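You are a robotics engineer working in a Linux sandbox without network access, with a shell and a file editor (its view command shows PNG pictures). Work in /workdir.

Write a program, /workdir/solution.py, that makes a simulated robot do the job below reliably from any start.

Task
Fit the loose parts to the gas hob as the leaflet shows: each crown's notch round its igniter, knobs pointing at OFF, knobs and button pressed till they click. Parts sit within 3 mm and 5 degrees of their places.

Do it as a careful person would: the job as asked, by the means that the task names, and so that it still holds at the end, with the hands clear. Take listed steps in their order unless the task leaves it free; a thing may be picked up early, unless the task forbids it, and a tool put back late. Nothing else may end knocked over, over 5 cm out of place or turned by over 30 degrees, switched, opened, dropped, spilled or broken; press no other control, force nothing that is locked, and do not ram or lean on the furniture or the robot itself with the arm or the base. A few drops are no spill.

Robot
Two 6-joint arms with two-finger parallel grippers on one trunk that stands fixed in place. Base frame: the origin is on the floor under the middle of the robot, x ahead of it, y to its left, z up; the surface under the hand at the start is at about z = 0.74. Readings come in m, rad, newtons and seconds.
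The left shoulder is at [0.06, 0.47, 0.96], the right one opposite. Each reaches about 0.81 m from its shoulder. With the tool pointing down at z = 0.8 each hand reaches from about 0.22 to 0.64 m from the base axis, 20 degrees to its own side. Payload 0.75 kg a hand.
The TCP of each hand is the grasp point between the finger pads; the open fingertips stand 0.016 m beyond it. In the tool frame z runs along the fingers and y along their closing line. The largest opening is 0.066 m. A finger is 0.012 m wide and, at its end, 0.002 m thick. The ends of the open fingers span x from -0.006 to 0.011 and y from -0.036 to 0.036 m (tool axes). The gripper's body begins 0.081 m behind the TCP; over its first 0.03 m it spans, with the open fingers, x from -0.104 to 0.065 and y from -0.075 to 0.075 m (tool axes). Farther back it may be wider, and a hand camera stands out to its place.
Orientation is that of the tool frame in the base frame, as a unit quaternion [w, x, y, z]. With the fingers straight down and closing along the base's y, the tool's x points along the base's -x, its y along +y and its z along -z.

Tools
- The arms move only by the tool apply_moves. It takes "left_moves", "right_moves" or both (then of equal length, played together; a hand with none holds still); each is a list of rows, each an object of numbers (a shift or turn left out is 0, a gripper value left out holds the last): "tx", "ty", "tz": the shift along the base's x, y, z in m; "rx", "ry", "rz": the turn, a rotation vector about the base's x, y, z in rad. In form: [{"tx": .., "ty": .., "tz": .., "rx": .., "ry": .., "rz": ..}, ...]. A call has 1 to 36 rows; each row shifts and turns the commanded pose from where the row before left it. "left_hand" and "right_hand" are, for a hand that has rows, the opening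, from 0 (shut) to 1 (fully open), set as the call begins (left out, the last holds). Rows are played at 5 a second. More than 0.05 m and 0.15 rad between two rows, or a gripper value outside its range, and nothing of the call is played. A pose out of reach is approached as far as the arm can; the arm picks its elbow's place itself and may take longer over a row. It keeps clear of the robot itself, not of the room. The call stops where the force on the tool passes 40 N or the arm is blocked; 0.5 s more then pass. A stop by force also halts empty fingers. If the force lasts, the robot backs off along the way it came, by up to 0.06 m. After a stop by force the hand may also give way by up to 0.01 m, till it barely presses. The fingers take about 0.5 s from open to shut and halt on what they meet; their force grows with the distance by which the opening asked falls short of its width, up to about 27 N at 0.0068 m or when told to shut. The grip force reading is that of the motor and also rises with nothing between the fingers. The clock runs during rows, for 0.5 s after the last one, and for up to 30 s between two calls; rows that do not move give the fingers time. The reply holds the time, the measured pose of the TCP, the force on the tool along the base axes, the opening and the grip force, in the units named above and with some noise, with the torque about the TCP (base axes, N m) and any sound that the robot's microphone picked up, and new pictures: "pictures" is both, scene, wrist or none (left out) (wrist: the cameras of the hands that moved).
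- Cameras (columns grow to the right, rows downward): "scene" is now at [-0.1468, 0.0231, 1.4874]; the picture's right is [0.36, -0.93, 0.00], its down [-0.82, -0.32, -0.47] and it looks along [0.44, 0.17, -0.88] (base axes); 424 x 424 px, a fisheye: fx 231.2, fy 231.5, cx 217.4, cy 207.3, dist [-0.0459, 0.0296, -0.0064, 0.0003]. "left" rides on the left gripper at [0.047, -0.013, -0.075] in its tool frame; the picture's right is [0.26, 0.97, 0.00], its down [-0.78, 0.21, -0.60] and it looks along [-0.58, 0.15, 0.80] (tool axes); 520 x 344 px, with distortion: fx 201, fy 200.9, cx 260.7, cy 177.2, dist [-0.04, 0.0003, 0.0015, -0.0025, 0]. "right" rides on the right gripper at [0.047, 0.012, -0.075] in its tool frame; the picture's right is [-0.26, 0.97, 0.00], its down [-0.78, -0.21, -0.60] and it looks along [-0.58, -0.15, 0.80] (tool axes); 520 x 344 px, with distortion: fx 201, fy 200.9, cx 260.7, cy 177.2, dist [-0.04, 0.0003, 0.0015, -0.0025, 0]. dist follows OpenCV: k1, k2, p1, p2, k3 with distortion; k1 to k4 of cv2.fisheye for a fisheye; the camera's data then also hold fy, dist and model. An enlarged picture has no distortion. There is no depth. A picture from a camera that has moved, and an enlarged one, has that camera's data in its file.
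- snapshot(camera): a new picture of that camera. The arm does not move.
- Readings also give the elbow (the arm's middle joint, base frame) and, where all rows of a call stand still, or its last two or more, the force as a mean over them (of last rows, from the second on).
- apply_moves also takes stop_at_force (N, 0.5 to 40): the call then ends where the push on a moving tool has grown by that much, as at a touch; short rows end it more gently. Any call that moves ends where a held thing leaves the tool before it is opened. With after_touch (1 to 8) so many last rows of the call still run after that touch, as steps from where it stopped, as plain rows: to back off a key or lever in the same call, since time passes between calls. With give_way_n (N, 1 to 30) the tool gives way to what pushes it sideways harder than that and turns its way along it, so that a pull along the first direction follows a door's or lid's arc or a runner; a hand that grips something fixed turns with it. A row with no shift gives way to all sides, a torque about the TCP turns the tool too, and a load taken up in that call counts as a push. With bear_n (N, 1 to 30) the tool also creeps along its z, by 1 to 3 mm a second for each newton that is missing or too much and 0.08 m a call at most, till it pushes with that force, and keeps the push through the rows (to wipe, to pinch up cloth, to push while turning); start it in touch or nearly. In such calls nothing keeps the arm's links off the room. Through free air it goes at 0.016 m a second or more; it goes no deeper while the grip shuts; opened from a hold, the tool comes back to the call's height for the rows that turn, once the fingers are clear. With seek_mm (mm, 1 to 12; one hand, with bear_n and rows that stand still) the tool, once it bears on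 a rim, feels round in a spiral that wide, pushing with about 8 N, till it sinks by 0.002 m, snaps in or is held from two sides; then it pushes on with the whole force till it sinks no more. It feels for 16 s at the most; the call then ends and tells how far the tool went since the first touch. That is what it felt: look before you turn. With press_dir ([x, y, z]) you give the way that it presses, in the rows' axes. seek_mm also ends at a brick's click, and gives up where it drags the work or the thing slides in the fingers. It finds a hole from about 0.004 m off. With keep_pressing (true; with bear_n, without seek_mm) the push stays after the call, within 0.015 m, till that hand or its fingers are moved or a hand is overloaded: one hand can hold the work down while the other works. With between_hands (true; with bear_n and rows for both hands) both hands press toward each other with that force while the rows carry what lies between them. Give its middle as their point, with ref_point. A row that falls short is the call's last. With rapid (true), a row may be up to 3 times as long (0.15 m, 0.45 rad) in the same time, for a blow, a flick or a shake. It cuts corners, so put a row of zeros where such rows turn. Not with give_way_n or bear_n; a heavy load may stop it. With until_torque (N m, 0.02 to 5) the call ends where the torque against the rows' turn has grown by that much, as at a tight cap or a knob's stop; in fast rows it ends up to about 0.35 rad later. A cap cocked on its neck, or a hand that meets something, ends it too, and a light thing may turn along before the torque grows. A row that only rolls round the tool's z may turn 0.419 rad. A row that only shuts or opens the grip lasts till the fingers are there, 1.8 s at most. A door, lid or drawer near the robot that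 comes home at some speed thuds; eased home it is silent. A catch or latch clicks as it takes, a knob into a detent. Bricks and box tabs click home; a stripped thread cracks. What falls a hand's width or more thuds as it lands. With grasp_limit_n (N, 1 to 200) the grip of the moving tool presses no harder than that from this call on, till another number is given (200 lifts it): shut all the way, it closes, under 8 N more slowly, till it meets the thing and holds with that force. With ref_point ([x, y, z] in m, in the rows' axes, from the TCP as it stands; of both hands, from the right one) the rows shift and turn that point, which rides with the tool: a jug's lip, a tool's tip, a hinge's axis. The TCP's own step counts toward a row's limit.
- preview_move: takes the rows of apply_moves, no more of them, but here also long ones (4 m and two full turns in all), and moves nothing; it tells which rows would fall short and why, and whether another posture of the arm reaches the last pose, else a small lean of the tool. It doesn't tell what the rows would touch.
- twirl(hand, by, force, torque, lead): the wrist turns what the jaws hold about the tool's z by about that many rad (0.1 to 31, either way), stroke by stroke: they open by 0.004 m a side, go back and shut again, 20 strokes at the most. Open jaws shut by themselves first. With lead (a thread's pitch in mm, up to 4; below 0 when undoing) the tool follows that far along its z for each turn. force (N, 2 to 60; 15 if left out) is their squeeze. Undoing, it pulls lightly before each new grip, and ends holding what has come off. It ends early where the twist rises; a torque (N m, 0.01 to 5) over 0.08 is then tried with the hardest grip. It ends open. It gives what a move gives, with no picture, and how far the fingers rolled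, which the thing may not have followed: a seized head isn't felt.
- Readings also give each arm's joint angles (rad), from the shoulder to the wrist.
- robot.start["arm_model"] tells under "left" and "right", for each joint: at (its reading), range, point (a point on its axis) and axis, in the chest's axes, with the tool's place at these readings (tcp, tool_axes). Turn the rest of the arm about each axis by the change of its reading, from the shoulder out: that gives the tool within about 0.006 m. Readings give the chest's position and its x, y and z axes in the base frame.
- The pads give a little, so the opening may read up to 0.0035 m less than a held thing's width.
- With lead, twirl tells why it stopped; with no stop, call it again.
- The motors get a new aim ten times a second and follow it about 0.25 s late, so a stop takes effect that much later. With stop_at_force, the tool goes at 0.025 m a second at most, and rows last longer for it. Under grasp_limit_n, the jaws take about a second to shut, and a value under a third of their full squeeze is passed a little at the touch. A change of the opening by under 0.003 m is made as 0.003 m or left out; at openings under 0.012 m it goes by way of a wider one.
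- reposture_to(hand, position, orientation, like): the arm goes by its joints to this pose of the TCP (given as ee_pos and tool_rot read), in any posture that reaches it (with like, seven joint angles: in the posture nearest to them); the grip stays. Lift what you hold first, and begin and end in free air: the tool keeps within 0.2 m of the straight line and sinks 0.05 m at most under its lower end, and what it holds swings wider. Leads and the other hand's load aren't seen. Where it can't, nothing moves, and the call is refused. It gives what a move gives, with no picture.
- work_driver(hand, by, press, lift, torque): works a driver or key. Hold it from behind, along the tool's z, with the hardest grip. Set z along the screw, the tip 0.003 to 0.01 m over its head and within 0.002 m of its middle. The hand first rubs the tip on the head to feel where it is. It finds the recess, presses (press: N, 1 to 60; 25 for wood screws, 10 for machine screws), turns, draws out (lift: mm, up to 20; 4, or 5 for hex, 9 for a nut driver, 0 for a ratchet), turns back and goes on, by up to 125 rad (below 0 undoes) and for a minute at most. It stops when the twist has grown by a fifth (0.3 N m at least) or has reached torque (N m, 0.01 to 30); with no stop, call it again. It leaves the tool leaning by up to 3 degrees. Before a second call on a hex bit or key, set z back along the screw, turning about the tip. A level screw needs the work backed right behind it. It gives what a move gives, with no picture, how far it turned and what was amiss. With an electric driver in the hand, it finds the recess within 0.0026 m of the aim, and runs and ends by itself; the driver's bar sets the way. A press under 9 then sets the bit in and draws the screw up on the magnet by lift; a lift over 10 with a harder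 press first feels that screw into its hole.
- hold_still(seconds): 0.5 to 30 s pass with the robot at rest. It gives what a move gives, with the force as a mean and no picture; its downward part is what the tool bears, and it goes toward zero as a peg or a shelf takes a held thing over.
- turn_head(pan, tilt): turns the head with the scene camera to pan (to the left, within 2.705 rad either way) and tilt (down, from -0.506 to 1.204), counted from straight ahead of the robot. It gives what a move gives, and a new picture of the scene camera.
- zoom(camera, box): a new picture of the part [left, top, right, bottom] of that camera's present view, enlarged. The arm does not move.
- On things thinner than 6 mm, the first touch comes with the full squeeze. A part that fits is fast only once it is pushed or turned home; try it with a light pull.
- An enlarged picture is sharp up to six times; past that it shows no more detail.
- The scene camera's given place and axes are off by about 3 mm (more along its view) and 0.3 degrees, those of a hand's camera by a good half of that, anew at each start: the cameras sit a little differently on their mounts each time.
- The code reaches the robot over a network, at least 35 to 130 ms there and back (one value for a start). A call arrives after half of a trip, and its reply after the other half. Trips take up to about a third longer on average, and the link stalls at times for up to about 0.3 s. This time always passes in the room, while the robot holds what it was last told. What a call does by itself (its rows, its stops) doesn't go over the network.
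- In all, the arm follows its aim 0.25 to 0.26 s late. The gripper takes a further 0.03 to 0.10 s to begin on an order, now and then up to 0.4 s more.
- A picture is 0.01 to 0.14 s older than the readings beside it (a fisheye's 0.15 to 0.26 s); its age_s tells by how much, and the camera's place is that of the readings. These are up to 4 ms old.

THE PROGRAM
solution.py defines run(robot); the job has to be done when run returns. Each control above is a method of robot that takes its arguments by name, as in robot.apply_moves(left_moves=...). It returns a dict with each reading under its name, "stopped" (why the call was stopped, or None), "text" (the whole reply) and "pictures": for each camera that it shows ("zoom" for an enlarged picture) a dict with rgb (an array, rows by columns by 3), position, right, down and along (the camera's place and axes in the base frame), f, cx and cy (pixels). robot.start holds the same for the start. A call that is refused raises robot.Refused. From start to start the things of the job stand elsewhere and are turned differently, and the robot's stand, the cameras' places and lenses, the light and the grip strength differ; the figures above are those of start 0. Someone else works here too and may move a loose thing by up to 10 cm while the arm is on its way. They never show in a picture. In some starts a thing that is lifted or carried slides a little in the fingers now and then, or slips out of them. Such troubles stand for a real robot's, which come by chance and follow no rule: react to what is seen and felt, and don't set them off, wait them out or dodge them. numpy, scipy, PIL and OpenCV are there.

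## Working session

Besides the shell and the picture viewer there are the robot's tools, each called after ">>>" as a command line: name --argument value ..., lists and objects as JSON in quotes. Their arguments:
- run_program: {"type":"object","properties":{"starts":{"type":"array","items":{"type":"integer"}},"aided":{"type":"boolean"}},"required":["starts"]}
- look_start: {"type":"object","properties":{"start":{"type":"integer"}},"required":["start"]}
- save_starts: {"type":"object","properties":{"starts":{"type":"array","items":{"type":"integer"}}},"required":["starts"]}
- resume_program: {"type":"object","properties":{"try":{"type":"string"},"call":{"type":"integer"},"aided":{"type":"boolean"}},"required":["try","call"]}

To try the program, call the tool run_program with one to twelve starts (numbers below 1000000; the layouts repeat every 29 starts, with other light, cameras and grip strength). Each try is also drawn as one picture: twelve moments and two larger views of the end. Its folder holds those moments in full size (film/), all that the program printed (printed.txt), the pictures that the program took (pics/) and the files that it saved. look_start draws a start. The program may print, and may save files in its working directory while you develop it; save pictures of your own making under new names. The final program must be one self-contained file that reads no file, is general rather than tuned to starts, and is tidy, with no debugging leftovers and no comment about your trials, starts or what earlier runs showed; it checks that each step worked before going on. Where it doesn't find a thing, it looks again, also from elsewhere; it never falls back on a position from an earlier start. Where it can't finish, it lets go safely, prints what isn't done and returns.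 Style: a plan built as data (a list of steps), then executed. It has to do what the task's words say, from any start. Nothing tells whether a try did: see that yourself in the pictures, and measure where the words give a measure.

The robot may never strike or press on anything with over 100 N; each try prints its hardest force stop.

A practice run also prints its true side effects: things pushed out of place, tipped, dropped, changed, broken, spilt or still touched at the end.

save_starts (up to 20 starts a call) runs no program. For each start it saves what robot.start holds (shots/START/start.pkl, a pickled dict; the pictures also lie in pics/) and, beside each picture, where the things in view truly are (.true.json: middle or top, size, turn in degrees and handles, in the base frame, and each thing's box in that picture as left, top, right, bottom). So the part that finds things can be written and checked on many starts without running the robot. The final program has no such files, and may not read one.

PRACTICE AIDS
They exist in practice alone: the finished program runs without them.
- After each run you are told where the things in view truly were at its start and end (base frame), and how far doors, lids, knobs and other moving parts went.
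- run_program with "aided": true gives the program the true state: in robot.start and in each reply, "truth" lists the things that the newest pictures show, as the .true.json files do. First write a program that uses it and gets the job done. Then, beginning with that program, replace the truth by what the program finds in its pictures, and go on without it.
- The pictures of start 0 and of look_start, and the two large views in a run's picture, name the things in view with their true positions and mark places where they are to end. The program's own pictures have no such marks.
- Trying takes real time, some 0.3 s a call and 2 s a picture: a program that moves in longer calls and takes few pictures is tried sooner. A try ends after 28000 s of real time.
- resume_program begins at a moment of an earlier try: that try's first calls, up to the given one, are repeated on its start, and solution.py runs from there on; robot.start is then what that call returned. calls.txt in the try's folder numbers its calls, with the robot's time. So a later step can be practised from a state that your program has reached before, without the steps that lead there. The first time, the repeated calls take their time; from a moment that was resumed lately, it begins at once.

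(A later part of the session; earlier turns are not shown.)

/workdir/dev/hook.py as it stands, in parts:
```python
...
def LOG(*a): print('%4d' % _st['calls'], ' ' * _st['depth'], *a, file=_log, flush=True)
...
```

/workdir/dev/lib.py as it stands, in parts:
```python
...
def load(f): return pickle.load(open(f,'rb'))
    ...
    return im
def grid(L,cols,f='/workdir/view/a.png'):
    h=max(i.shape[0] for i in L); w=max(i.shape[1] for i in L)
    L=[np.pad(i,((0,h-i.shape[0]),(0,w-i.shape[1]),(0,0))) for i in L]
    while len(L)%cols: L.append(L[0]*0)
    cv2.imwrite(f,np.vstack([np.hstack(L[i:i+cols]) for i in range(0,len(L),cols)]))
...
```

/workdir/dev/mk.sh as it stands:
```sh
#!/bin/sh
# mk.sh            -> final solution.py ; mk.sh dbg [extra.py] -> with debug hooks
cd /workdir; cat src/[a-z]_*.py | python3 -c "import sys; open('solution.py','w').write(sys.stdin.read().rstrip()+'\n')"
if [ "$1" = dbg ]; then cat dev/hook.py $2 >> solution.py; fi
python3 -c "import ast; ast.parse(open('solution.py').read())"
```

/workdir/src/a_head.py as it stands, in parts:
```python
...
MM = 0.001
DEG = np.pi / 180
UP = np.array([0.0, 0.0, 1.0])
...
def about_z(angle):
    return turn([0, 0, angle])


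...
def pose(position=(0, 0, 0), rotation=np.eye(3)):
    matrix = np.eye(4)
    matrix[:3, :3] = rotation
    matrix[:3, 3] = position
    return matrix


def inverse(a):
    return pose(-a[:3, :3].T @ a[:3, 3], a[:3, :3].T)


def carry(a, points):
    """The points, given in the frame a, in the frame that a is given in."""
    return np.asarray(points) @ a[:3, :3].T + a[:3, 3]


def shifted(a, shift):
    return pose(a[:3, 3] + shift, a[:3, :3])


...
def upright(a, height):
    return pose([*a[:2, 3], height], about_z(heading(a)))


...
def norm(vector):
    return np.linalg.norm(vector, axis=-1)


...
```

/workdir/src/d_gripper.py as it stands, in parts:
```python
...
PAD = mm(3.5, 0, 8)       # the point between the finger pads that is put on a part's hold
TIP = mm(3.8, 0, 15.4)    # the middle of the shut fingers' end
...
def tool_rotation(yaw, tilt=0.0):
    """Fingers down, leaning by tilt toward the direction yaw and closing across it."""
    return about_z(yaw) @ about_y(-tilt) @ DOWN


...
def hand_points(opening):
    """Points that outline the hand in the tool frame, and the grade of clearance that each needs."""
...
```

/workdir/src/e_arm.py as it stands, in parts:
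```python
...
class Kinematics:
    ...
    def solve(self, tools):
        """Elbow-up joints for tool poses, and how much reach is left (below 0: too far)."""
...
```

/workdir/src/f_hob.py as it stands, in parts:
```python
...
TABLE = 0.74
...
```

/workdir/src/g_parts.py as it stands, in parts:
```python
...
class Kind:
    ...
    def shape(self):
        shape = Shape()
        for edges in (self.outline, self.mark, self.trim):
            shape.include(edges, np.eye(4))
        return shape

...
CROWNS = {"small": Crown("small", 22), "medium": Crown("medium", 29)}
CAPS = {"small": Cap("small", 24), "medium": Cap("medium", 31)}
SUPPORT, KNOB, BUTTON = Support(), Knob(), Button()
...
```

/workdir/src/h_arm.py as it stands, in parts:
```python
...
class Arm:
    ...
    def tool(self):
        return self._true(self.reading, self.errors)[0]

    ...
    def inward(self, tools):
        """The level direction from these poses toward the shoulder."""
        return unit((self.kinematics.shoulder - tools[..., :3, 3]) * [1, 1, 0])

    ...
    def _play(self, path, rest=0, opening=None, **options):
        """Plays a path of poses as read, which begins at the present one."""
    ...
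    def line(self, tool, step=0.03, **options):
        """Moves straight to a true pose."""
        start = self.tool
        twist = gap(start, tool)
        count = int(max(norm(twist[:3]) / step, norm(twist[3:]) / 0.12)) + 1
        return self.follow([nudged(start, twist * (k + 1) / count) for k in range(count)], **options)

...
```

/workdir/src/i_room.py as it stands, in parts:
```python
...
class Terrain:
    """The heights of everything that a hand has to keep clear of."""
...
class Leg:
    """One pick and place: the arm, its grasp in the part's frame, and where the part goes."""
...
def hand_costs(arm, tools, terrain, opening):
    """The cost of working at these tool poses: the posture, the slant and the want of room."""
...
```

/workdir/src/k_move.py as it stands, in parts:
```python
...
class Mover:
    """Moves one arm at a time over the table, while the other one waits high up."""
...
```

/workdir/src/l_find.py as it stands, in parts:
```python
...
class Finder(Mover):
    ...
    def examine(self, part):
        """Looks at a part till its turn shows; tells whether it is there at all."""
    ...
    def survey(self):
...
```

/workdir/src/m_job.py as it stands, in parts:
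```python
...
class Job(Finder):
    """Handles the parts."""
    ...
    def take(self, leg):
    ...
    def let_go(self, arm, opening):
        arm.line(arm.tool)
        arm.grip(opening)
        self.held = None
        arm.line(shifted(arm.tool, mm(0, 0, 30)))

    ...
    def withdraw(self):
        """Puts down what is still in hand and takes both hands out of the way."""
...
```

```bash
cd /workdir; cat > dev/t81.py <<'EOF'
exec(open('/workdir/dev/lib.py').read())
import types,json
s=load('shots/15/start.pkl'); m=Mover(types.SimpleNamespace(start=s,Refused=Exception)); K=m.arms[1].kinematics
print('limits',K.limits,'upper',K.upper,norm(K.upper),'fore',K.forearm,'hand',K.hand,'shoulder',K.shoulder)
for tilt in (40,45,47,50,53,56,60,65,70,80):
  o=[]
  for roll in (0,90,180):
    R=tool_rotation(0,tilt*DEG)@about_z(roll*DEG)
    best=None
    for r in np.arange(0.70,0.90,0.001):
        t=pose(K.shoulder*[1,1,0]+[r,0,TABLE+0.012],R)@pose(-TIP)
        q,reach=K.solve(t)
        if reach>0.004 and q[1]<K.limits[1,1]-0.02: best=(r,q,t,reach)
    r,q,t,reach=best
    pts=carry(t,hand_points(0.0)[0]); body=pts[hand_points(0.0)[1]==2]
    o.append('roll %d r %.3f reach %.0f q %s body %.0f'%(roll,r,reach*1e3,q[1:].round(2),(body[:,2].min()-TABLE)*1e3))
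  print(tilt,' | '.join(o))
far=[]
for n in range(29):
    T={}
    for f in glob.glob('shots/%d/pics/*.true.json'%n):
        for t in json.load(open(f))['things']: T[t['name'],tuple(t['centre'])]=t
    for t in T.values():
        if 'hob' in t['name'] and 'knob' not in t['name']: continue
        c=np.array(t['centre'][:2]); r=min(norm(c-a.kinematics.shoulder[:2]) for a in m.arms)
        far.append((round(r,3),n,t['name'],c))
far.sort(key=lambda x:-x[0])
for x in far[:30]: print(*x)
print(len(far))
EOF
python3 dev/t81.py; sed -n 260,424p src/g_parts.py
```

```text
limits [[-3.0543  3.0543]
 [-1.8151  1.2217]
 [ 0.0349  3.1067]
 [-3.0543  3.0543]
 [-1.8326  2.1991]
 [-3.0543  3.0543]] upper [0.0596 0.3   ] 0.30591113087012906 fore 0.29996656937295807 hand 0.19972103329154245 shoulder [ 0.06   -0.4699  0.9599]
40 roll 0 r 0.721 reach 19 q [ 1.2   0.69 -0.    0.55 -0.  ] body 37 | roll 90 r 0.723 reach 20 q [1.2  0.71 0.01 0.54 1.56] body 29 | roll 180 r 0.726 reach 19 q [1.2  0.7  0.   0.54 3.14] body 15
45 roll 0 r 0.731 reach 22 q [ 1.2   0.73 -0.    0.42 -0.  ] body 28 | roll 90 r 0.733 reach 22 q [1.2  0.74 0.01 0.42 1.55] body 19 | roll 180 r 0.734 reach 24 q [1.2  0.76 0.   0.4  3.14] body 1
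47 roll 0 r 0.734 reach 24 q [ 1.2   0.76 -0.    0.37 -0.  ] body 24 | roll 90 r 0.736 reach 24 q [1.2  0.76 0.02 0.36 1.55] body 15 | roll 180 r 0.737 reach 25 q [1.2  0.78 0.   0.35 3.14] body -4
50 roll 0 r 0.738 reach 26 q [ 1.2   0.79 -0.    0.29 -0.  ] body 19 | roll 90 r 0.740 reach 26 q [1.2  0.79 0.02 0.28 1.54] body 9 | roll 180 r 0.741 reach 28 q [1.2  0.8  0.   0.27 3.14] body -13
53 roll 0 r 0.742 reach 28 q [ 1.2   0.81 -0.    0.21  0.  ] body 13 | roll 90 r 0.742 reach 30 q [1.2  0.83 0.03 0.19 1.53] body 3 | roll 180 r 0.743 reach 31 q [1.2  0.84 0.   0.18 3.14] body -21
56 roll 0 r 0.744 reach 32 q [ 1.2   0.85 -0.    0.12  0.  ] body 8 | roll 90 r 0.744 reach 33 q [1.2  0.86 0.06 0.1  1.5 ] body -2 | roll 180 r 0.745 reach 34 q [1.2  0.87 0.   0.09 3.14] body -29
60 roll 0 r 0.745 reach 37 q [ 1.2  0.9 -3.   0.   3. ] body 0 | roll 90 r 0.745 reach 38 q [ 1.2   0.91  2.7   0.02 -1.13] body -10 | roll 180 r 0.745 reach 40 q [1.2  0.92 3.14 0.03 0.  ] body -39
65 roll 0 r 0.744 reach 44 q [ 1.2   0.96 -3.14  0.15  3.14] body -9 | roll 90 r 0.743 reach 45 q [ 1.2   0.98  3.1   0.17 -1.53] body -20 | roll 180 r 0.742 reach 47 q [1.2  0.99 3.14 0.18 0.  ] body -52
70 roll 0 r 0.739 reach 52 q [ 1.2   1.03 -3.14  0.31  3.14] body -18 | roll 90 r 0.738 reach 53 q [ 1.2   1.04  3.12  0.32 -1.55] body -29 | roll 180 r 0.736 reach 56 q [ 1.2   1.06  3.14  0.34 -0.  ] body -64
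80 roll 0 r 0.717 reach 73 q [ 1.2   1.19 -3.14  0.65  3.14] body -35 | roll 90 r 0.713 reach 76 q [ 1.2   1.21  3.13  0.67 -1.56] body -47 | roll 180 r 0.709 reach 80 q [ 1.2   1.23  3.14  0.69 -0.  ] body -87
0.733 11 pan support [0.684 0.854]
0.72 2 medium burner cap [ 0.682 -0.108]
0.705 24 medium burner cap [ 0.687 -0.148]
0.703 21 pan support [0.608 0.911]
0.702 4 medium burner crown [ 0.697 -0.176]
0.7 21 medium burner cap [ 0.678 -0.142]
0.699 13 medium burner cap [ 0.684 -0.155]
0.699 19 spark button cap [ 0.617 -0.047]
0.697 28 pan support [0.63  0.872]
0.696 6 medium burner crown [0.67  0.136]
0.694 15 medium burner cap [ 0.674 -0.147]
0.692 18 medium burner crown [0.628 0.075]
0.692 28 medium burner crown [0.569 0.002]
0.686 14 medium burner crown [ 0.586 -0.029]
0.682 26 medium burner crown [ 0.63  -0.096]
0.68 18 pan support [0.511 0.979]
0.678 6 hob knob [0.564 0.016]
0.678 8 medium burner crown [ 0.577 -0.031]
0.677 9 spark button cap [ 0.607 -0.071]
0.677 14 medium burner cap [ 0.689 -0.219]
0.676 27 spark button cap [ 0.638 -0.119]
0.676 28 spark button cap [ 0.687 -0.217]
0.674 17 medium burner crown [0.57  0.029]
0.672 13 medium burner crown [ 0.563 -0.024]
0.672 27 medium burner crown [ 0.545 -0.005]
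0.671 7 medium burner crown [ 0.612 -0.088]
0.67 12 pan support [0.489 0.985]
0.669 15 pan support [0.633 0.816]
0.669 21 medium burner crown [0.565 0.032]
0.668 22 medium burner crown [ 0.604 -0.082]
375
    def has_colour(difference):
        return difference[0] < -0.15 or difference[1] < -0.15


class Button(PushFit):
    def __init__(self):
        super().__init__("spark button", [(9, 0), (9, 8.9), (9, 14.9), (8, 16)])
        for radius, z, weight, facing in [(9, 0, 1, NEAR), (9, 14.9, 1, (1, 1)), (8, 16, 0.7, (0, 0))]:
            self.outline.circle(mm(0, 0, z), radius * MM, ANY, weight, facing, step=MM)

    @staticmethod
    def has_colour(difference):
        return difference[2] > 0.12

    def is_there(self, picture, fit):
        return super().is_there(picture, fit) and self.stands_out(picture, fit.place)[2] > 0.035

    def looks_right(self, picture, fit, marked):
        return fit.matched > 0.3 and self.has_colour(self.stands_out(picture, fit.place))


class Toppled(Kind):
    """A part that has fallen over about y. Tipped back as far as a hand can, it drops into its next stance."""

    def __init__(self, proper, next_stance, fall, radius, height, level, width, hold):
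        super().__init__(f"toppled {proper.name}", radius, height, level, width, hold)
        self.proper, self.next_stance, self.may_lean = proper, next_stance, proper.may_lean
        lie = self.resting(fall)
        self.tipped = self.resting(fall - proper.tipping, proper.headroom) @ inverse(lie)
        self.blocks = [carry(lie, block) for block in proper.blocks]
        self.outline.include(proper.underside, lie)

    def resting(self, fall, headroom=0.0):
        """The place of the proper part with its middle over the origin, fallen by this much and touching the floor."""
        place = pose(rotation=about_y(fall)) @ pose(-self.proper.height / 2 * UP)
        return shifted(place, max(-carry(place, np.vstack(self.proper.blocks))[:, 2].min(), headroom) * UP)

    def looks_right(self, picture, fit, marked):
        return self.is_there(picture, fit)


class Upturned(Toppled):
    """A disc on its top. It can't stand on its side, so it is taken at a steeper slant and tipped past that."""

    def __init__(self, proper, spigot, level, width, hold):
        super().__init__(proper, proper, np.pi, proper.radius / MM, proper.height / MM, level, width, hold)
        self.release = WIDEST
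        self.spigot = Shape()
        self.spigot.circle(self.height * UP, spigot * MM, step=1.5 * MM)

    def holds(self):
        return [(self.hold * UP, tool_rotation(0, tilt * DEG)) for tilt in (-46, -43, -40, -20, 0, 24, 47)]

    def shows_spigot(self, picture, place):
        place = fit_shape([picture], self.outline, place, spread(2 * MM, 2 * DEG)).place
        return refine([picture], self.spigot, place, place, spread(0.7 * MM, DEG), (6, 4, 3, 2)).matched > TRACKED

    def is_there(self, picture, fit):
        return fit.matched > TRACKED and self.shows_spigot(picture, fit.place)

    def looks_right(self, picture, fit, marked):
        return fit.matched > 0.55


class OnHead(Toppled):
    def __init__(self, proper, next_stance):
        radius, height = proper.radius / MM, proper.height / MM
        super().__init__(proper, next_stance, np.pi, radius, height, height, 2 * radius, height - 5)

    def is_there(self, picture, fit):
        return (fit.matched > TRACKED and self.shows_bore(picture, fit.place)
                and self.proper.has_colour(self.stands_out(picture, fit.place)))


class OnSide(Toppled):
    period = 2 * np.pi
    headings = np.arange(18) * 10 * DEG

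    def __init__(self, proper):
        radius, half = proper.radius / MM, proper.height / MM / 2
        super().__init__(proper, proper, np.pi / 2, np.hypot(radius, half), 2 * radius, radius, 2 * radius, radius + 2)
        self.plan = Shape()
        for side in (1, -1):
            corners = [mm(z - half, side * across, radius) for across, z in proper.profile[:-1]]
            for start, end in zip(corners, corners[1:]):
                self.plan.line(start, end, [0, side, 0], step=MM)
        self.outline.include(self.plan, np.eye(4))
        for side in (1, -1):
            start, end = (mm(side * half, across, radius) for across in (2 - radius, radius - 2))
            self.plan.line(start, end, [side, 0, 0], step=MM)

    def holds(self):
        """Across it, for tipping it up; or by its ends, for getting it away from something."""
        across = [([11 * MM - self.proper.height / 2, 0, self.hold], yaw) for yaw in (0, np.pi)]
        ends = [([0, -side * 0.6 * self.level, self.hold], side * np.pi / 2) for side in (1, -1)]
        return [(hold, tool_rotation(yaw, tilt)) for hold, yaw in across + ends for tilt in TILTS]

    def span(self, grasp):
        return self.proper.height if abs(grasp[0, 1]) > 0.5 else self.width

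    def turns(self):
        return np.zeros(1)

    def fit(self, picture, expected, covariance, keep=0, turn_known=False):
        fits = [fit_shape([picture], self.outline, turned(expected, angle), covariance, keep)
                for angle in np.arange(1 if turn_known else 4) * np.pi / 2]
        return max(fits, key=lambda fit: fit.matched), True

    def is_there(self, picture, fit):
        middle = fit.place @ pose(-self.level * UP)
        difference = self.colour(picture, middle, 0.4 * self.level) - self.colour(picture, middle, 1.2 * self.radius)
        return fit.matched > 0.5 and self.proper.has_colour(difference)


CROWNS = {"small": Crown("small", 22), "medium": Crown("medium", 29)}
CAPS = {"small": Cap("small", 24), "medium": Cap("medium", 31)}
SUPPORT, KNOB, BUTTON = Support(), Knob(), Button()
CAP_RISE = 15 * MM        # from a crown's foot to that of its cap


@dataclass(eq=False)
class Part:
    kind: Kind
    place: np.ndarray
    turn_known: bool
    step: object = None       # the step that it is meant for
    given_up: bool = False    # no hand can get at it

    @property
    def top(self):
        return carry(self.place, self.kind.height * UP)

    @property
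    def surroundings(self):
        return carry(self.place, drum(self.kind.radius / MM + 12, 0, self.kind.height / MM))


def fit_under_cap(picture, kind, seat, cap_kind, cap):
    """The fit of a crown of which only the flange shows; its seat and its cap are given in the camera's frame."""
    picture.cover(cap_kind.blocks, cap)
    expected = pose(cap[:3, 3] - CAP_RISE * seat[:3, 2], seat[:3, :3])
    axes = both_axes(seat[:3, :3])
    covariance = axes @ spread(1.1 * MM, 0.5 * DEG, 8 * DEG, 1.5 * MM) @ axes.T
    place = fit_shape([picture], kind.outline, expected, covariance, 8).place
    place = turned(place, -heading(inverse(expected) @ place))
    fits = [refine([picture], kind.shape, turned(place, angle), expected, covariance, (4, 3, 2, 1.5))
            for angle in np.arange(-7.5, 8, 1.5) * DEG]
    return max(fits, key=lambda fit: fit.count)


def spot(picture, kind, floors, reach, doubt, keep=0):
    """What looks like a part of this kind round the origin of one of the floors: (how well it matches, the part)."""
    cell, sightings = max(1.2 * MM, kind.radius / 35), []
    found = [item for floor in floors
             for item in search(picture, kind.plan, kind.level, floor, reach, kind.headings, cell)]
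    for score, place in sorted(found, key=lambda item: -item[0])[:7 + len(floors)]:
        expected, covariance = picture.expect(place, doubt)
        whole = len(kind.outline.seen_from(inverse(expected)[:3, 3]))
        if score > 0.3 and len(visible_edges(picture, kind.outline, expected)) > 0.6 * whole:
            fit, marked = kind.fit(picture, expected, covariance, keep)
            if kind.looks_right(picture, fit, marked):
                sightings.append((fit.matched, Part(kind, picture.camera @ fit.place, not kind.period)))
    return sightings
```

```bash
cd /workdir; ls dev; cat dev/x_sup.py; cat dev/mkx.sh; ls runs | tail -30 | tr '\n' ' '; grep -n "drag_holds" -A4 src_bak*/g_parts.py | head -40; grep -n "reach = \|0.12 \*" src_bak*/i_room.py | head
```

```text
base0.py
bundle.py
camp.py
chk.py
drops.sh
e1.py
e2.py
e3.py
e4.py
e5.py
e6.py
e7.py
e8.py
ed.py
errdata.pkl
final_v1.py.txt
final_v2.py.txt
held.py
hist.py
hist2.py
hobfit.pkl
hook.py
ins.py
jumps.py
kin0.py
kn.py
lg.sh
lib.py
mk.sh
mkx.sh
plot.py
pushstat.py
rec.py
sheet.py
sum.py
t1.py
t10.py
t11.py
t12.py
t13.py
t14.py
t15.py
t16.py
t17.py
t18.py
t19.py
t2.py
t20.py
t21.py
t22.py
t23.py
t24.py
t25.py
t26.py
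t27.py
t28.py
t3.py
t30.py
t31.py
t32.py
t33.py
t34.py
t35.py
t36.py
t37.py
t4.py
t40.py
t41.py
t42.py
t43.py
t44.py
t45.py
t5.py
t50.py
t51.py
t52.py
t53.py
t54.py
t6.py
t60.py
t61.py
t62.py
t63.py
t64.py
t65.py
t66.py
t67.py
t68.py
t69.py
t7.py
t70.py
t71.py
t72.py
t8.py
t80.py
t81.py
t9.py
tr.sh
v0.py
vf.py
x1.py
x_camp.py
x_drag.py
x_drop.py
x_far.py
x_flip.py
x_flip2.py
x_look.py
x_moves.py
x_push.py
x_push2.py
x_right.py
x_rim.py
x_sup.py
x_topple.py
def _run(robot):
    robot.start["pictures"] = {c: robot.snapshot(camera=c)["pictures"][c] for c in ("left", "right")}
    job = Job(robot); job.park(); job.find_hob(); job.calibrate(job.arms[0])
    for step in STEPS[:8]:
        job.room.parts.append(Part(step.kind, job.room.hob @ step.seat, turn_known=True)); job.room.parts[-1].step = step; job.done.add(step)
    for step in STEPS[9:]:
        job.room.parts.append(Part(step.kind, job.room.hob @ step.seat, turn_known=True)); job.room.parts[-1].step = step
    job.lost_at = np.array([0.684, 0.854, TABLE])
    job.do(STEPS[8]); job.withdraw(); print(STEPS[8] in job.done, job.troubles[STEPS[8]])
#!/bin/sh
# mkx.sh extra.py -> src without hooks plus an ad hoc run()
cd /workdir; cat src/[a-z]_*.py $1 > solution.py
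050_start179 050_start180 050_start181 050_start182 050_start183 050_start184 050_start185 051_start185 052_start185 053_start185 054_start185 055_start185 055_start195 055_start214 055_start224 055_start243 055_start272 056_start8 057_start186 057_start187 057_start188 057_start189 057_start190 057_start191 057_start192 057_start193 057_start194 057_start196 057_start197 057_start198 src_bak1/i_room.py:99:    joints, reach = arm.joints_for(tools.reshape(-1, 4, 4))
src_bak2/i_room.py:102:    joints, reach = arm.joints_for(tools.reshape(-1, 4, 4))
src_bak3/i_room.py:102:    joints, reach = arm.joints_for(tools.reshape(-1, 4, 4))
src_bak4/i_room.py:103:    joints, reach = arm.joints_for(tools.reshape(-1, 4, 4))
src_bak5/i_room.py:151:    joints, reach = arm.joints_for(tools.reshape(-1, 4, 4))
src_bak6/i_room.py:151:    joints, reach = arm.joints_for(tools.reshape(-1, 4, 4))
src_bak6/i_room.py:256:        hold = carry(part.place, part.kind.hold * UP) + inward * share * (7 * MM + 0.12 * part.kind.width)
src_bak7/i_room.py:152:    joints, reach = arm.joints_for(tools.reshape(-1, 4, 4))
src_bak7/i_room.py:258:        hold = carry(part.place, part.kind.hold * UP) + inward * share * (7 * MM + 0.12 * part.kind.width)
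src_bak8/i_room.py:153:    joints, reach = arm.joints_for(tools.reshape(-1, 4, 4))
```

```bash
cd /workdir; awk '{t=$2; if (t>=480 && t<=720) print}' runs/057_start189/calls.txt | awk '{printf "%s:%s:%s ", $1,$2,substr($4,1,4)} END {print ""}' | fold -w 200; ls runs/057_start189/pics | sed -n 150,160p
```

```text
267:485.0:appl 268:490.1:appl 269:490.2:zoom 270:491.6:appl 271:492.6:appl 272:493.5:appl 273:493.6:zoom 274:494.8:appl 275:495.7:appl 276:496.7:appl 277:497.9:appl 278:498.9:appl 279:499.8:appl 280:5
01.2:appl 281:502.3:appl 282:505.0:appl 283:505.2:zoom 284:506.3:appl 285:507.3:appl 286:508.2:appl 287:509.2:appl 288:510.1:appl 289:511.1:appl 290:512.7:appl 291:513.9:appl 292:520.4:appl 293:527.4:
appl 294:527.5:zoom 295:529.1:appl 296:530.1:appl 297:531.0:appl 298:532.0:appl 299:532.0:zoom 300:533.5:appl 301:534.8:appl 302:535.8:appl 303:536.7:appl 304:538.1:appl 305:539.2:appl 306:544.3:appl 
307:544.5:zoom 308:544.7:snap 309:546.0:appl 310:546.0:zoom 311:546.4:snap 312:547.7:appl 313:548.6:appl 314:549.6:appl 315:550.6:appl 316:551.8:appl 317:552.7:appl 318:553.7:appl 319:554.6:appl 320:5
55.6:appl 321:556.5:appl 322:556.6:zoom 323:556.8:snap 324:558.1:appl 325:559.3:appl 326:560.4:appl 327:563.2:appl 328:563.2:zoom 329:563.7:snap 330:565.6:appl 331:565.6:zoom 332:566.1:snap 333:569.1:
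appl 334:569.1:zoom 335:569.8:snap 336:575.8:appl 337:581.3:appl 338:581.5:zoom 339:582.9:appl 340:583.8:appl 341:583.9:zoom 342:585.0:appl 343:586.2:appl 344:587.1:appl 345:588.1:appl 346:589.1:appl 
347:590.1:appl 348:591.2:appl 349:592.2:appl 350:593.5:appl 351:594.7:appl 352:598.7:appl 353:598.9:zoom 354:600.2:appl 355:601.1:appl 356:602.1:appl 357:603.0:appl 358:604.0:appl 359:604.9:appl 360:6
05.9:appl 361:607.0:appl 362:608.1:appl 363:614.4:appl 364:621.0:appl 365:621.1:zoom 366:622.6:appl 367:623.6:appl 368:624.6:appl 369:624.7:zoom 370:626.1:appl 371:627.0:appl 372:628.0:appl 373:628.9:
appl 374:629.9:appl 375:630.8:appl 376:631.8:appl 377:632.9:appl 378:633.9:appl 379:634.8:appl 380:636.1:appl 381:637.3:appl 382:642.2:appl 383:642.3:zoom 384:642.5:snap 385:644.0:appl 386:645.0:appl 
387:645.0:zoom 388:645.3:snap 389:646.8:appl 390:647.7:appl 391:648.6:appl 392:649.6:appl 393:650.5:appl 394:651.5:appl 395:652.4:appl 396:652.5:zoom 397:652.7:snap 398:654.0:appl 399:655.2:appl 400:6
56.4:appl 401:659.9:appl 402:659.9:zoom 403:660.4:snap 404:662.2:appl 405:662.3:zoom 406:662.7:snap 407:670.5:appl 408:670.5:zoom 409:671.7:snap 410:681.9:appl 411:687.8:appl 412:687.9:zoom 413:696.4:
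appl 414:697.1:appl 415:697.2:snap 416:705.4:appl 417:705.4:zoom 418:711.8:appl 419:711.9:snap 420:715.9:appl 421:716.0:snap 422:719.5:appl 423:719.5:snap 
1059_zoom.png
1060_zoom.json
1060_zoom.png
1061_zoom.json
1061_zoom.png
1062_zoom.json
1062_zoom.png
1063_zoom.json
1063_zoom.png
1064_zoom.json
1064_zoom.png
```

```bash
cd /workdir; ls runs/057_start189/pics | grep -E "^(4[01][0-9]|42[0-9])_.*png" | tr '\n' ' '; cd runs/057_start189/pics; python3 - <<'EOF'
import cv2,glob,numpy as np
fs=[f for n in range(410,422) for f in sorted(glob.glob('%d_*.png'%n))][:6]
L=[]
for f in fs:
    im=cv2.imread(f); s=300/im.shape[0]; im=cv2.resize(im,None,fx=s,fy=s); cv2.putText(im,f,(4,16),0,.5,(0,255,255),1); L.append(im)
w=max(i.shape[1] for i in L); L=[np.pad(i,((0,0),(0,w-i.shape[1]),(0,0))) for i in L]
while len(L)%3: L.append(L[0]*0)
cv2.imwrite('/workdir/view/a.png',np.vstack([np.hstack(L[i:i+3]) for i in range(0,len(L),3)]))
EOF
```

```text
408_zoom.png 412_zoom.png 427_zoom.png 428_left.png 
```

View /workdir/view/a.png

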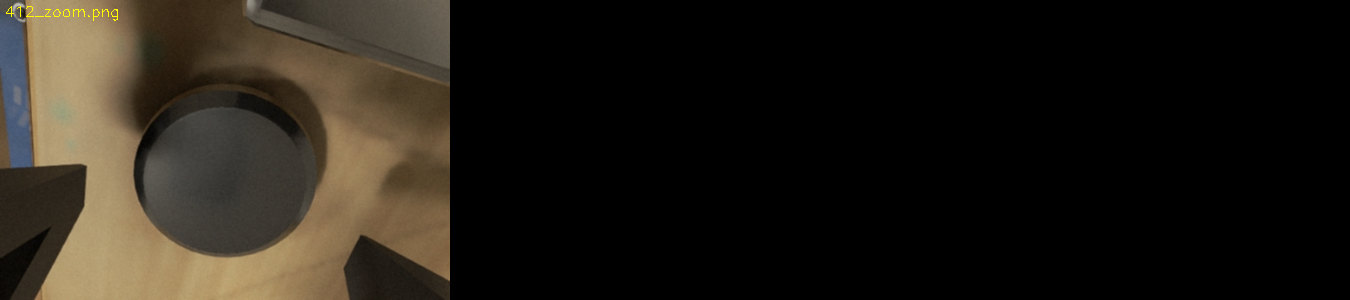

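```bash
cd /workdir; cp -r src src_bak10; cat > dev/x_pinch.py <<'EOF'


def _run(robot):
    job = Job(robot); job.survey(); room = job.room; arm = job.arms[1]
    for kind in (CAPS['medium'], CROWNS['medium'], KNOB, BUTTON, CAPS['small']):
        def cost(part, d, tilt=47 * DEG):
            way = arm.inward(part.place); yaw = np.arctan2(-way[1], -way[0])
            start = pose(carry(part.place, kind.hold * UP) + d * way, tool_rotation(yaw, tilt)) @ pose(-PAD)
            return hand_costs(arm, np.array([start, shifted(start, 0.05 * way)]), Terrain(room, without=part), kind.approach).max(), start, way
        part = min([p for p in room.parts if p.kind is kind], key=lambda p: cost(p, 0.02)[0])
        job.examine(part)
        for share in (0.35, 0.5, 0.62, 0.74):
            try:
                R = kind.width / 2; d = 8.5 * MM + share * R
                c, start, way = cost(part, d)
                grasp = inverse(part.place) @ start
                leg = Leg(arm, part, grasp, part.place, False, 5)
                kind.span = lambda g: arm.opening + 1.8 * MM
                job.take(leg)
                before = part.place.copy(); t0 = arm.tool; o0 = arm.opening
                off = carry(inverse(part.place), carry(arm.tool, PAD))
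                arm.line(shifted(arm.tool, 14 * MM * way + MM * UP), step=5 * MM)
                moved = (arm.tool[:3, 3] - t0[:3, 3]) @ way; o1 = arm.opening
                part.place = upright(arm.tool @ job.held.grip, TABLE)
                job.let_go(arm, kind.approach)
                seen = job.examine(part)
                LOG('PINCH', kind.name, 'cost %.1f r %.3f share' % (c, norm((before[:3, 3] - arm.kinematics.shoulder)[:2])), share, 'd %.1f true d %.1f z %.1f' % (d * 1e3, norm(off[:2]) * 1e3, off[2] * 1e3),
                    'chord %.1f opening %.1f -> %.1f' % (2e3 * R * np.sqrt(1 - share ** 2), o0 * 1e3, o1 * 1e3), 'hand %.1f part %.1f' % (moved * 1e3, 1e3 * (part.place[:3, 3] - before[:3, 3]) @ way), seen)
                if not seen: break
            except Trouble as e:
                LOG('PINCH failed', kind.name, share); break
    job.withdraw()
EOF
sh dev/mk.sh dbg dev/x_pinch.py
```

```text
(no output)
```

>>> run_program --starts '[15,24,13]'

```text
start 15: the program ran to its end; ended at 585 s after 323 calls; force stops 0; side effects: none; picture: runs/058_start15/film.png
truly, at the start (base frame, m): medium burner crown middle [0.567, -0.052, 0.751], turned -105.0 degrees; medium burner cap middle [0.473, -0.186, 0.746], turned -91.0 degrees; pan support middle [0.401, 0.627, 0.763], turned -90.0 degrees; medium burner crown middle [0.336, -0.087, 0.751], turned 65.0 degrees; medium burner cap middle [0.674, -0.147, 0.746], turned 180.0 degrees; pan support middle [0.615, 0.604, 0.763], turned -84.0 degrees; small burner crown middle [0.448, -0.084, 0.751], turned -130.0 degrees; small burner cap middle [0.565, -0.161, 0.746], turned -86.0 degrees; pan support middle [0.633, 0.816, 0.763], turned 4.0 degrees; hob knob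 middle [0.322, -0.184, 0.752], turned -151.0 degrees; hob knob middle [0.345, -0.262, 0.752], turned -165.0 degrees; hob knob middle [0.629, -0.262, 0.752], turned -108.0 degrees; spark button cap middle [0.461, -0.343, 0.748], turned 8.0 degrees; gas hob middle [0.49, 0.25, 0.773], turned -90.0 degrees
truly, at the end (base frame, m): medium burner crown middle [0.567, -0.052, 0.751], turned -105.0 degrees; medium burner cap middle [0.518, -0.159, 0.746], turned 86.0 degrees; pan support middle [0.401, 0.627, 0.763], turned -90.0 degrees; medium burner crown middle [0.362, -0.059, 0.751], turned -40.0 degrees; medium burner cap middle [0.674, -0.147, 0.746], turned 180.0 degrees; pan support middle [0.615, 0.604, 0.763], turned -84.0 degrees; small burner crown middle [0.448, -0.084, 0.751], turned -130.0 degrees; small burner cap middle [0.58, -0.157, 0.746], turned -112.0 degrees; pan support middle [0.633, 0.816, 0.763], turned 4.0 degrees; hob knob middle [0.308, -0.221, 0.752], turned -149.0 degrees; hob knob middle [0.345, -0.262, 0.752], turned -165.0 degrees; hob knob middle [0.629, -0.262, 0.752], turned -108.0 degrees

start 24: the program ran to its end; ended at 361 s after 190 calls; force stops 0; side effects: none; picture: runs/058_start24/film.png
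truly, at the start (base frame, m): medium burner crown middle [0.577, -0.065, 0.751], turned -80.0 degrees; medium burner cap middle [0.525, -0.199, 0.746], turned 154.0 degrees; pan support middle [0.381, 0.602, 0.763], turned -88.0 degrees; medium burner crown middle [0.363, -0.096, 0.751], turned -84.0 degrees; medium burner cap middle [0.687, -0.148, 0.746], turned -123.0 degrees; pan support middle [0.66, 0.614, 0.763], turned -91.0 degrees; small burner crown middle [0.454, -0.044, 0.751], turned -98.0 degrees; small burner cap middle [0.579, -0.322, 0.746], turned 26.0 degrees; pan support middle [0.457, 0.824, 0.763], turned -71.0 degrees; hob knob middle [0.378, -0.283, 0.752], turned 64.0 degrees; hob knob middle [0.355, -0.198, 0.752], turned 96.0 degrees; hob knob middle [0.416, -0.218, 0.752], turned 12.0 degrees; spark button cap middle [0.458, -0.357, 0.748], turned 59.0 degrees; gas hob middle [0.49, 0.25, 0.773], turned -90.0 degrees
truly, at the end (base frame, m): medium burner crown middle [0.577, -0.065, 0.751], turned -80.0 degrees; medium burner cap middle [0.525, -0.199, 0.746], turned 154.0 degrees; pan support middle [0.381, 0.602, 0.763], turned -88.0 degrees; medium burner crown middle [0.386, -0.09, 0.751], turned 3.0 degrees; medium burner cap middle [0.735, -0.117, 0.746], turned -59.0 degrees; pan support middle [0.66, 0.614, 0.763], turned -91.0 degrees; small burner crown middle [0.454, -0.044, 0.751], turned -98.0 degrees; small burner cap middle [0.641, -0.297, 0.746], turned -31.0 degrees; pan support middle [0.457, 0.824, 0.763], turned -71.0 degrees; hob knob middle [0.378, -0.283, 0.752], turned 64.0 degrees; hob knob middle [0.387, -0.181, 0.752], turned 34.0 degrees; hob knob middle [0.416, -0.218, 0.752], turned 12.0 degrees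; spark button cap middle [0.458, -0.357, 0.748], turned 59.0 degrees; gas hob middle [0.49, 0.25, 0.773], turned -90.0 degrees

start 13: the program ran to its end; ended at 370 s after 226 calls; force stops 0; side effects: none; picture: runs/058_start13/film.png
truly, at the start (base frame, m): medium burner crown middle [0.563, -0.024, 0.751], turned 177.0 degrees; medium burner cap middle [0.684, -0.155, 0.746], turned -39.0 degrees; pan support middle [0.38, 0.657, 0.763], turned -84.0 degrees; medium burner crown middle [0.35, -0.017, 0.751], turned -134.0 degrees; medium burner cap middle [0.447, -0.315, 0.746], turned -58.0 degrees; pan support middle [0.57, 0.643, 0.763], turned -78.0 degrees; small burner crown middle [0.468, -0.007, 0.751], turned -103.0 degrees; small burner cap middle [0.359, -0.128, 0.746], turned -14.0 degrees; pan support middle [0.44, 0.853, 0.763], turned -137.0 degrees; hob knob middle [0.308, -0.205, 0.752], turned -171.0 degrees; hob knob middle [0.427, -0.207, 0.752], turned 39.0 degrees; hob knob middle [0.511, -0.176, 0.752], turned -145.0 degrees; spark button cap middle [0.481, -0.117, 0.748], turned -44.0 degrees; gas hob middle [0.49, 0.3, 0.773], turned -90.0 degrees
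truly, at the end (base frame, m): medium burner crown middle [0.563, -0.024, 0.751], turned 177.0 degrees; medium burner cap middle [0.684, -0.155, 0.746], turned -39.0 degrees; pan support middle [0.38, 0.657, 0.763], turned -84.0 degrees; medium burner crown middle [0.359, 0.002, 0.751], turned -138.0 degrees; medium burner cap middle [0.447, -0.315, 0.746], turned -58.0 degrees; pan support middle [0.57, 0.643, 0.763], turned -78.0 degrees; small burner crown middle [0.468, -0.007, 0.751], turned -103.0 degrees; small burner cap middle [0.42, -0.054, 0.746], turned 94.0 degrees; pan support middle [0.44, 0.853, 0.763], turned -137.0 degrees; hob knob middle [0.308, -0.205, 0.752], turned -171.0 degrees; hob knob middle [0.435, -0.177, 0.752], turned 131.0 degrees; hob knob middle [0.511, -0.176, 0.752], turned -145.0 degrees; gas hob middle [0.49, 0.3, 0.773], turned -90.0 degrees
```

```bash
cd /workdir; for r in runs/058_*; do echo $r; grep -E "PINCH|TROUBLE|CRASH|STOPPED|heard" $r/log.txt | cut -c1-190; done
```

```text
runs/058_start13
  69  PINCH medium cap cost inf r 0.413 share 0.35 d 19.3 true d 53.3 z 68.9 chord 58.1 opening 0.0 -> 0.0 hand 15.6 part 17.2 False
  99   TROUBLE the right arm didn't get through
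  99  PINCH failed medium crown 0.35
 133  PINCH knob cost inf r 0.447 share 0.35 d 14.8 true d 14.3 z 11.6 chord 33.7 opening 32.2 -> 32.2 hand 13.2 part 12.4 True
 163  PINCH knob cost inf r 0.433 share 0.5 d 17.5 true d 17.2 z 12.3 chord 31.2 opening 0.0 -> 0.0 hand 13.5 part 13.6 False
 190  PINCH spark button cost inf r 0.544 share 0.35 d 11.7 true d 10.6 z 12.9 chord 16.9 opening 0.0 -> 0.0 hand 13.9 part 14.2 False
 224  PINCH small cap cost inf r 0.449 share 0.35 d 16.9 true d 15.5 z 10.6 chord 45.0 opening 0.0 -> 0.0 hand 12.6 part 12.8 False
runs/058_start15
 107  PINCH medium cap cost inf r 0.500 share 0.35 d 19.3 true d 16.7 z 13.6 chord 58.1 opening 0.0 -> 0.0 hand 13.1 part 13.1 False
 138  PINCH medium crown cost inf r 0.472 share 0.35 d 18.6 true d 17.5 z 22.0 chord 54.3 opening 50.6 -> 50.1 hand 12.9 part 10.8 True
 173   TROUBLE the right arm didn't get through
 173  PINCH failed medium crown 0.5
 204  PINCH knob cost inf r 0.388 share 0.35 d 14.8 true d 13.8 z 11.9 chord 33.7 opening 34.1 -> 34.1 hand 12.5 part 13.8 True
 233  PINCH knob cost inf r 0.375 share 0.5 d 17.5 true d 16.4 z 11.6 chord 31.2 opening 33.3 -> 33.3 hand 13.1 part 12.2 True
 266  PINCH knob cost inf r 0.363 share 0.62 d 19.7 true d 17.9 z 12.6 chord 28.2 opening 33.9 -> 33.9 hand 13.8 part 13.9 True
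 269    TROUBLE the right arm didn't get through
 269  PINCH failed knob 0.74
 302  PINCH spark button cost inf r 0.417 share 0.35 d 11.7 true d 10.9 z 11.7 chord 16.9 opening 16.0 -> 16.0 hand 12.4 part 13.8 True
 307    TROUBLE the right arm didn't get through
 307  PINCH failed spark button 0.5
 319    TROUBLE the right arm didn't get through
 319  PINCH failed small cap 0.35
runs/058_start24
  65  PINCH medium cap cost inf r 0.708 share 0.35 d 19.3 true d 18.3 z 11.1 chord 58.1 opening 0.0 -> 0.0 hand 13.4 part 13.5 False
  93  PINCH medium crown cost inf r 0.484 share 0.35 d 18.6 true d 17.8 z 21.6 chord 54.3 opening 50.0 -> 50.0 hand 13.6 part 10.8 True
 124  PINCH medium crown cost inf r 0.473 share 0.5 d 23.0 true d 21.7 z 23.5 chord 50.2 opening 0.0 -> 0.0 hand 14.4 part 14.9 False
 147  PINCH knob cost inf r 0.397 share 0.35 d 14.8 true d 13.6 z 12.4 chord 33.7 opening 0.0 -> 0.0 hand 12.8 part 13.0 False
 154    TROUBLE the right arm didn't get through
 154  PINCH failed spark button 0.35
 188  PINCH small cap cost inf r 0.543 share 0.35 d 16.9 true d 17.8 z 10.7 chord 45.0 opening 0.0 -> 0.0 hand 12.2 part 12.1 False
```

```bash
cd /workdir; cat > dev/x_pinch.py <<'EOF'


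def _run(robot):
    job = Job(robot); job.survey(); room = job.room; arm = job.arms[1]
    plain = arm.grip
    def light(opening):
        return arm._play([arm.reading], rest=3, opening=opening, grasp_limit_n=200) if opening else arm._play([arm.reading], rest=12, opening=0, grasp_limit_n=2)
    arm.grip = light
    def cost(part, d, tilt, swing):
        way = about_z(swing) @ arm.inward(part.place); yaw = np.arctan2(-way[1], -way[0])
        start = pose(carry(part.place, part.kind.hold * UP) + d * way, tool_rotation(yaw, tilt)) @ pose(-PAD)
        return hand_costs(arm, np.array([start, shifted(start, 0.014 * way)]), Terrain(room, without=part), part.kind.approach).max(), start, way
    for kind in (CAPS['medium'], CAPS['small'], CROWNS['medium'], KNOB):
        for share in (0.3, 0.42, 0.54, 0.66):
            try:
                R = kind.width / 2; d = 8.5 * MM + share * R
                options = [(p, s * DEG) for p in room.parts if p.kind is kind for s in (0, 20, -20, 40, -40, 60, -60)]
                part, swing = min(options, key=lambda o: cost(o[0], d, 44 * DEG, o[1])[0] + abs(o[1]))
                job.examine(part)
                c, start, way = cost(part, d, 44 * DEG, swing)
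                if c > 12: LOG('PINCH no pose', kind.name, c); break
                grasp = inverse(part.place) @ start
                leg = Leg(arm, part, grasp, part.place, False, 5)
                kind.span = lambda g: arm.opening + 1.8 * MM
                job.take(leg)
                before = part.place.copy(); t0 = arm.tool; o0 = arm.opening
                off = carry(inverse(part.place), carry(arm.tool, PAD))
                arm.line(shifted(arm.tool, 14 * MM * way + MM * UP), step=5 * MM)
                moved = (arm.tool[:3, 3] - t0[:3, 3]) @ way; o1 = arm.opening; f = job.link.readings['right_finger_force']
                part.place = upright(arm.tool @ job.held.grip, TABLE)
                job.let_go(arm, kind.approach)
                seen = job.examine(part)
                LOG('PINCH', kind.name, 'cost %.1f r %.3f share' % (c, norm((before[:3, 3] - arm.kinematics.shoulder)[:2])), share, 'd %.1f true d %.1f z %.1f' % (d * 1e3, norm(off[:2]) * 1e3, off[2] * 1e3),
                    'chord %.1f opening %.1f -> %.1f F %.1f' % (2e3 * R * np.sqrt(1 - share ** 2), o0 * 1e3, o1 * 1e3, f), 'hand %.1f part %.1f' % (moved * 1e3, 1e3 * (part.place[:3, 3] - before[:3, 3]) @ way), seen)
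                if not seen: room.parts.remove(part); break
            except Trouble as e:
                LOG('PINCH failed', kind.name, share); break
    job.withdraw()
EOF
sh dev/mk.sh dbg dev/x_pinch.py
```

```text
(no output)
```

>>> run_program --starts '[15,24,13]'

```text
start 15: the program ran to its end; ended at 475 s after 212 calls; force stops 0; side effects: none; picture: runs/059_start15/film.png
truly, at the start (base frame, m): medium burner crown middle [0.567, -0.052, 0.751], turned -105.0 degrees; medium burner cap middle [0.473, -0.186, 0.746], turned -91.0 degrees; pan support middle [0.401, 0.627, 0.763], turned -90.0 degrees; medium burner crown middle [0.336, -0.087, 0.751], turned 65.0 degrees; medium burner cap middle [0.674, -0.147, 0.746], turned 180.0 degrees; pan support middle [0.615, 0.604, 0.763], turned -84.0 degrees; small burner crown middle [0.448, -0.084, 0.751], turned -130.0 degrees; small burner cap middle [0.565, -0.161, 0.746], turned -86.0 degrees; pan support middle [0.633, 0.816, 0.763], turned 4.0 degrees; hob knob middle [0.322, -0.184, 0.752], turned -151.0 degrees; hob knob middle [0.345, -0.262, 0.752], turned -165.0 degrees; hob knob middle [0.629, -0.262, 0.752], turned -108.0 degrees; spark button cap middle [0.461, -0.343, 0.748], turned 8.0 degrees; gas hob middle [0.49, 0.25, 0.773], turned -90.0 degrees
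truly, at the end (base frame, m): medium burner crown middle [0.574, -0.05, 0.751], turned -102.0 degrees; medium burner cap middle [0.473, -0.186, 0.746], turned -91.0 degrees; pan support middle [0.401, 0.627, 0.763], turned -90.0 degrees; medium burner crown middle [0.336, -0.087, 0.751], turned 65.0 degrees; medium burner cap middle [0.682, -0.149, 0.746], turned -172.0 degrees; pan support middle [0.615, 0.604, 0.763], turned -84.0 degrees; small burner crown middle [0.455, -0.025, 0.751], turned -130.0 degrees; small burner cap middle [0.564, -0.17, 0.746], turned -86.0 degrees; pan support middle [0.633, 0.816, 0.763], turned 4.0 degrees; hob knob middle [0.322, -0.184, 0.752], turned -151.0 degrees; hob knob middle [0.345, -0.262, 0.752], turned -165.0 degrees; hob knob middle [0.638, -0.255, 0.752], turned -91.0 degrees; spark button cap middle [0.461, -0.343, 0.748], turned 8.0 degrees

start 24: the program ran to its end; ended at 259 s after 112 calls; force stops 0; side effects: none; picture: runs/059_start24/film.png
truly, at the start (base frame, m): medium burner crown middle [0.577, -0.065, 0.751], turned -80.0 degrees; medium burner cap middle [0.525, -0.199, 0.746], turned 154.0 degrees; pan support middle [0.381, 0.602, 0.763], turned -88.0 degrees; medium burner crown middle [0.363, -0.096, 0.751], turned -84.0 degrees; medium burner cap middle [0.687, -0.148, 0.746], turned -123.0 degrees; pan support middle [0.66, 0.614, 0.763], turned -91.0 degrees; small burner crown middle [0.454, -0.044, 0.751], turned -98.0 degrees; small burner cap middle [0.579, -0.322, 0.746], turned 26.0 degrees; pan support middle [0.457, 0.824, 0.763], turned -71.0 degrees; hob knob middle [0.378, -0.283, 0.752], turned 64.0 degrees; hob knob middle [0.355, -0.198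, 0.752], turned 96.0 degrees; hob knob middle [0.416, -0.218, 0.752], turned 12.0 degrees; spark button cap middle [0.458, -0.357, 0.748], turned 59.0 degrees; gas hob middle [0.49, 0.25, 0.773], turned -90.0 degrees
truly, at the end (base frame, m): medium burner crown middle [0.589, -0.05, 0.751], turned -71.0 degrees; medium burner cap middle [0.525, -0.199, 0.746], turned 154.0 degrees; pan support middle [0.381, 0.602, 0.763], turned -88.0 degrees; medium burner crown middle [0.363, -0.096, 0.751], turned -84.0 degrees; medium burner cap middle [0.693, -0.144, 0.746], turned -120.0 degrees; pan support middle [0.66, 0.614, 0.763], turned -91.0 degrees; small burner crown middle [0.454, -0.044, 0.751], turned -98.0 degrees; small burner cap middle [0.521, -0.404, 0.746], turned 27.0 degrees; pan support middle [0.457, 0.824, 0.763], turned -71.0 degrees; hob knob middle [0.379, -0.284, 0.752], turned 57.0 degrees; hob knob middle [0.355, -0.198, 0.752], turned 96.0 degrees; hob knob middle [0.416, -0.218, 0.752], turned 12.0 degrees; spark button cap middle [0.458, -0.357, 0.748], turned 59.0 degrees; gas hob middle [0.49, 0.25, 0.773], turned -90.0 degrees
While withdrawing: the knob isn't where it was

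start 13: the program ran to its end; ended at 279 s after 142 calls; force stops 0; side effects: none; picture: runs/059_start13/film.png
truly, at the start (base frame, m): medium burner crown middle [0.563, -0.024, 0.751], turned 177.0 degrees; medium burner cap middle [0.684, -0.155, 0.746], turned -39.0 degrees; pan support middle [0.38, 0.657, 0.763], turned -84.0 degrees; medium burner crown middle [0.35, -0.017, 0.751], turned -134.0 degrees; medium burner cap middle [0.447, -0.315, 0.746], turned -58.0 degrees; pan support middle [0.57, 0.643, 0.763], turned -78.0 degrees; small burner crown middle [0.468, -0.007, 0.751], turned -103.0 degrees; small burner cap middle [0.359, -0.128, 0.746], turned -14.0 degrees; pan support middle [0.44, 0.853, 0.763], turned -137.0 degrees; hob knob middle [0.308, -0.205, 0.752], turned -171.0 degrees; hob knob middle [0.427, -0.207, 0.752], turned 39.0 degrees; hob knob middle [0.511, -0.176, 0.752], turned -145.0 degrees; spark button cap middle [0.481, -0.117, 0.748], turned -44.0 degrees; gas hob middle [0.49, 0.3, 0.773], turned -90.0 degrees
truly, at the end (base frame, m): medium burner crown middle [0.566, -0.02, 0.751], turned -178.0 degrees; medium burner cap middle [0.677, -0.157, 0.746], turned -36.0 degrees; pan support middle [0.38, 0.657, 0.763], turned -84.0 degrees; medium burner crown middle [0.35, -0.017, 0.751], turned -134.0 degrees; medium burner cap middle [0.447, -0.315, 0.746], turned -58.0 degrees; pan support middle [0.57, 0.643, 0.763], turned -78.0 degrees; small burner crown middle [0.468, -0.007, 0.751], turned -103.0 degrees; small burner cap middle [0.346, -0.13, 0.746], turned -14.0 degrees; pan support middle [0.44, 0.853, 0.763], turned -137.0 degrees; hob knob middle [0.308, -0.205, 0.752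], turned -171.0 degrees; hob knob middle [0.429, -0.205, 0.752], turned 49.0 degrees; hob knob middle [0.511, -0.176, 0.752], turned -145.0 degrees; spark button cap middle [0.481, -0.117, 0.748], turned -44.0 degrees; gas hob middle [0.49, 0.3, 0.773], turned -90.0 degrees
While withdrawing: the knob isn't where it was
```

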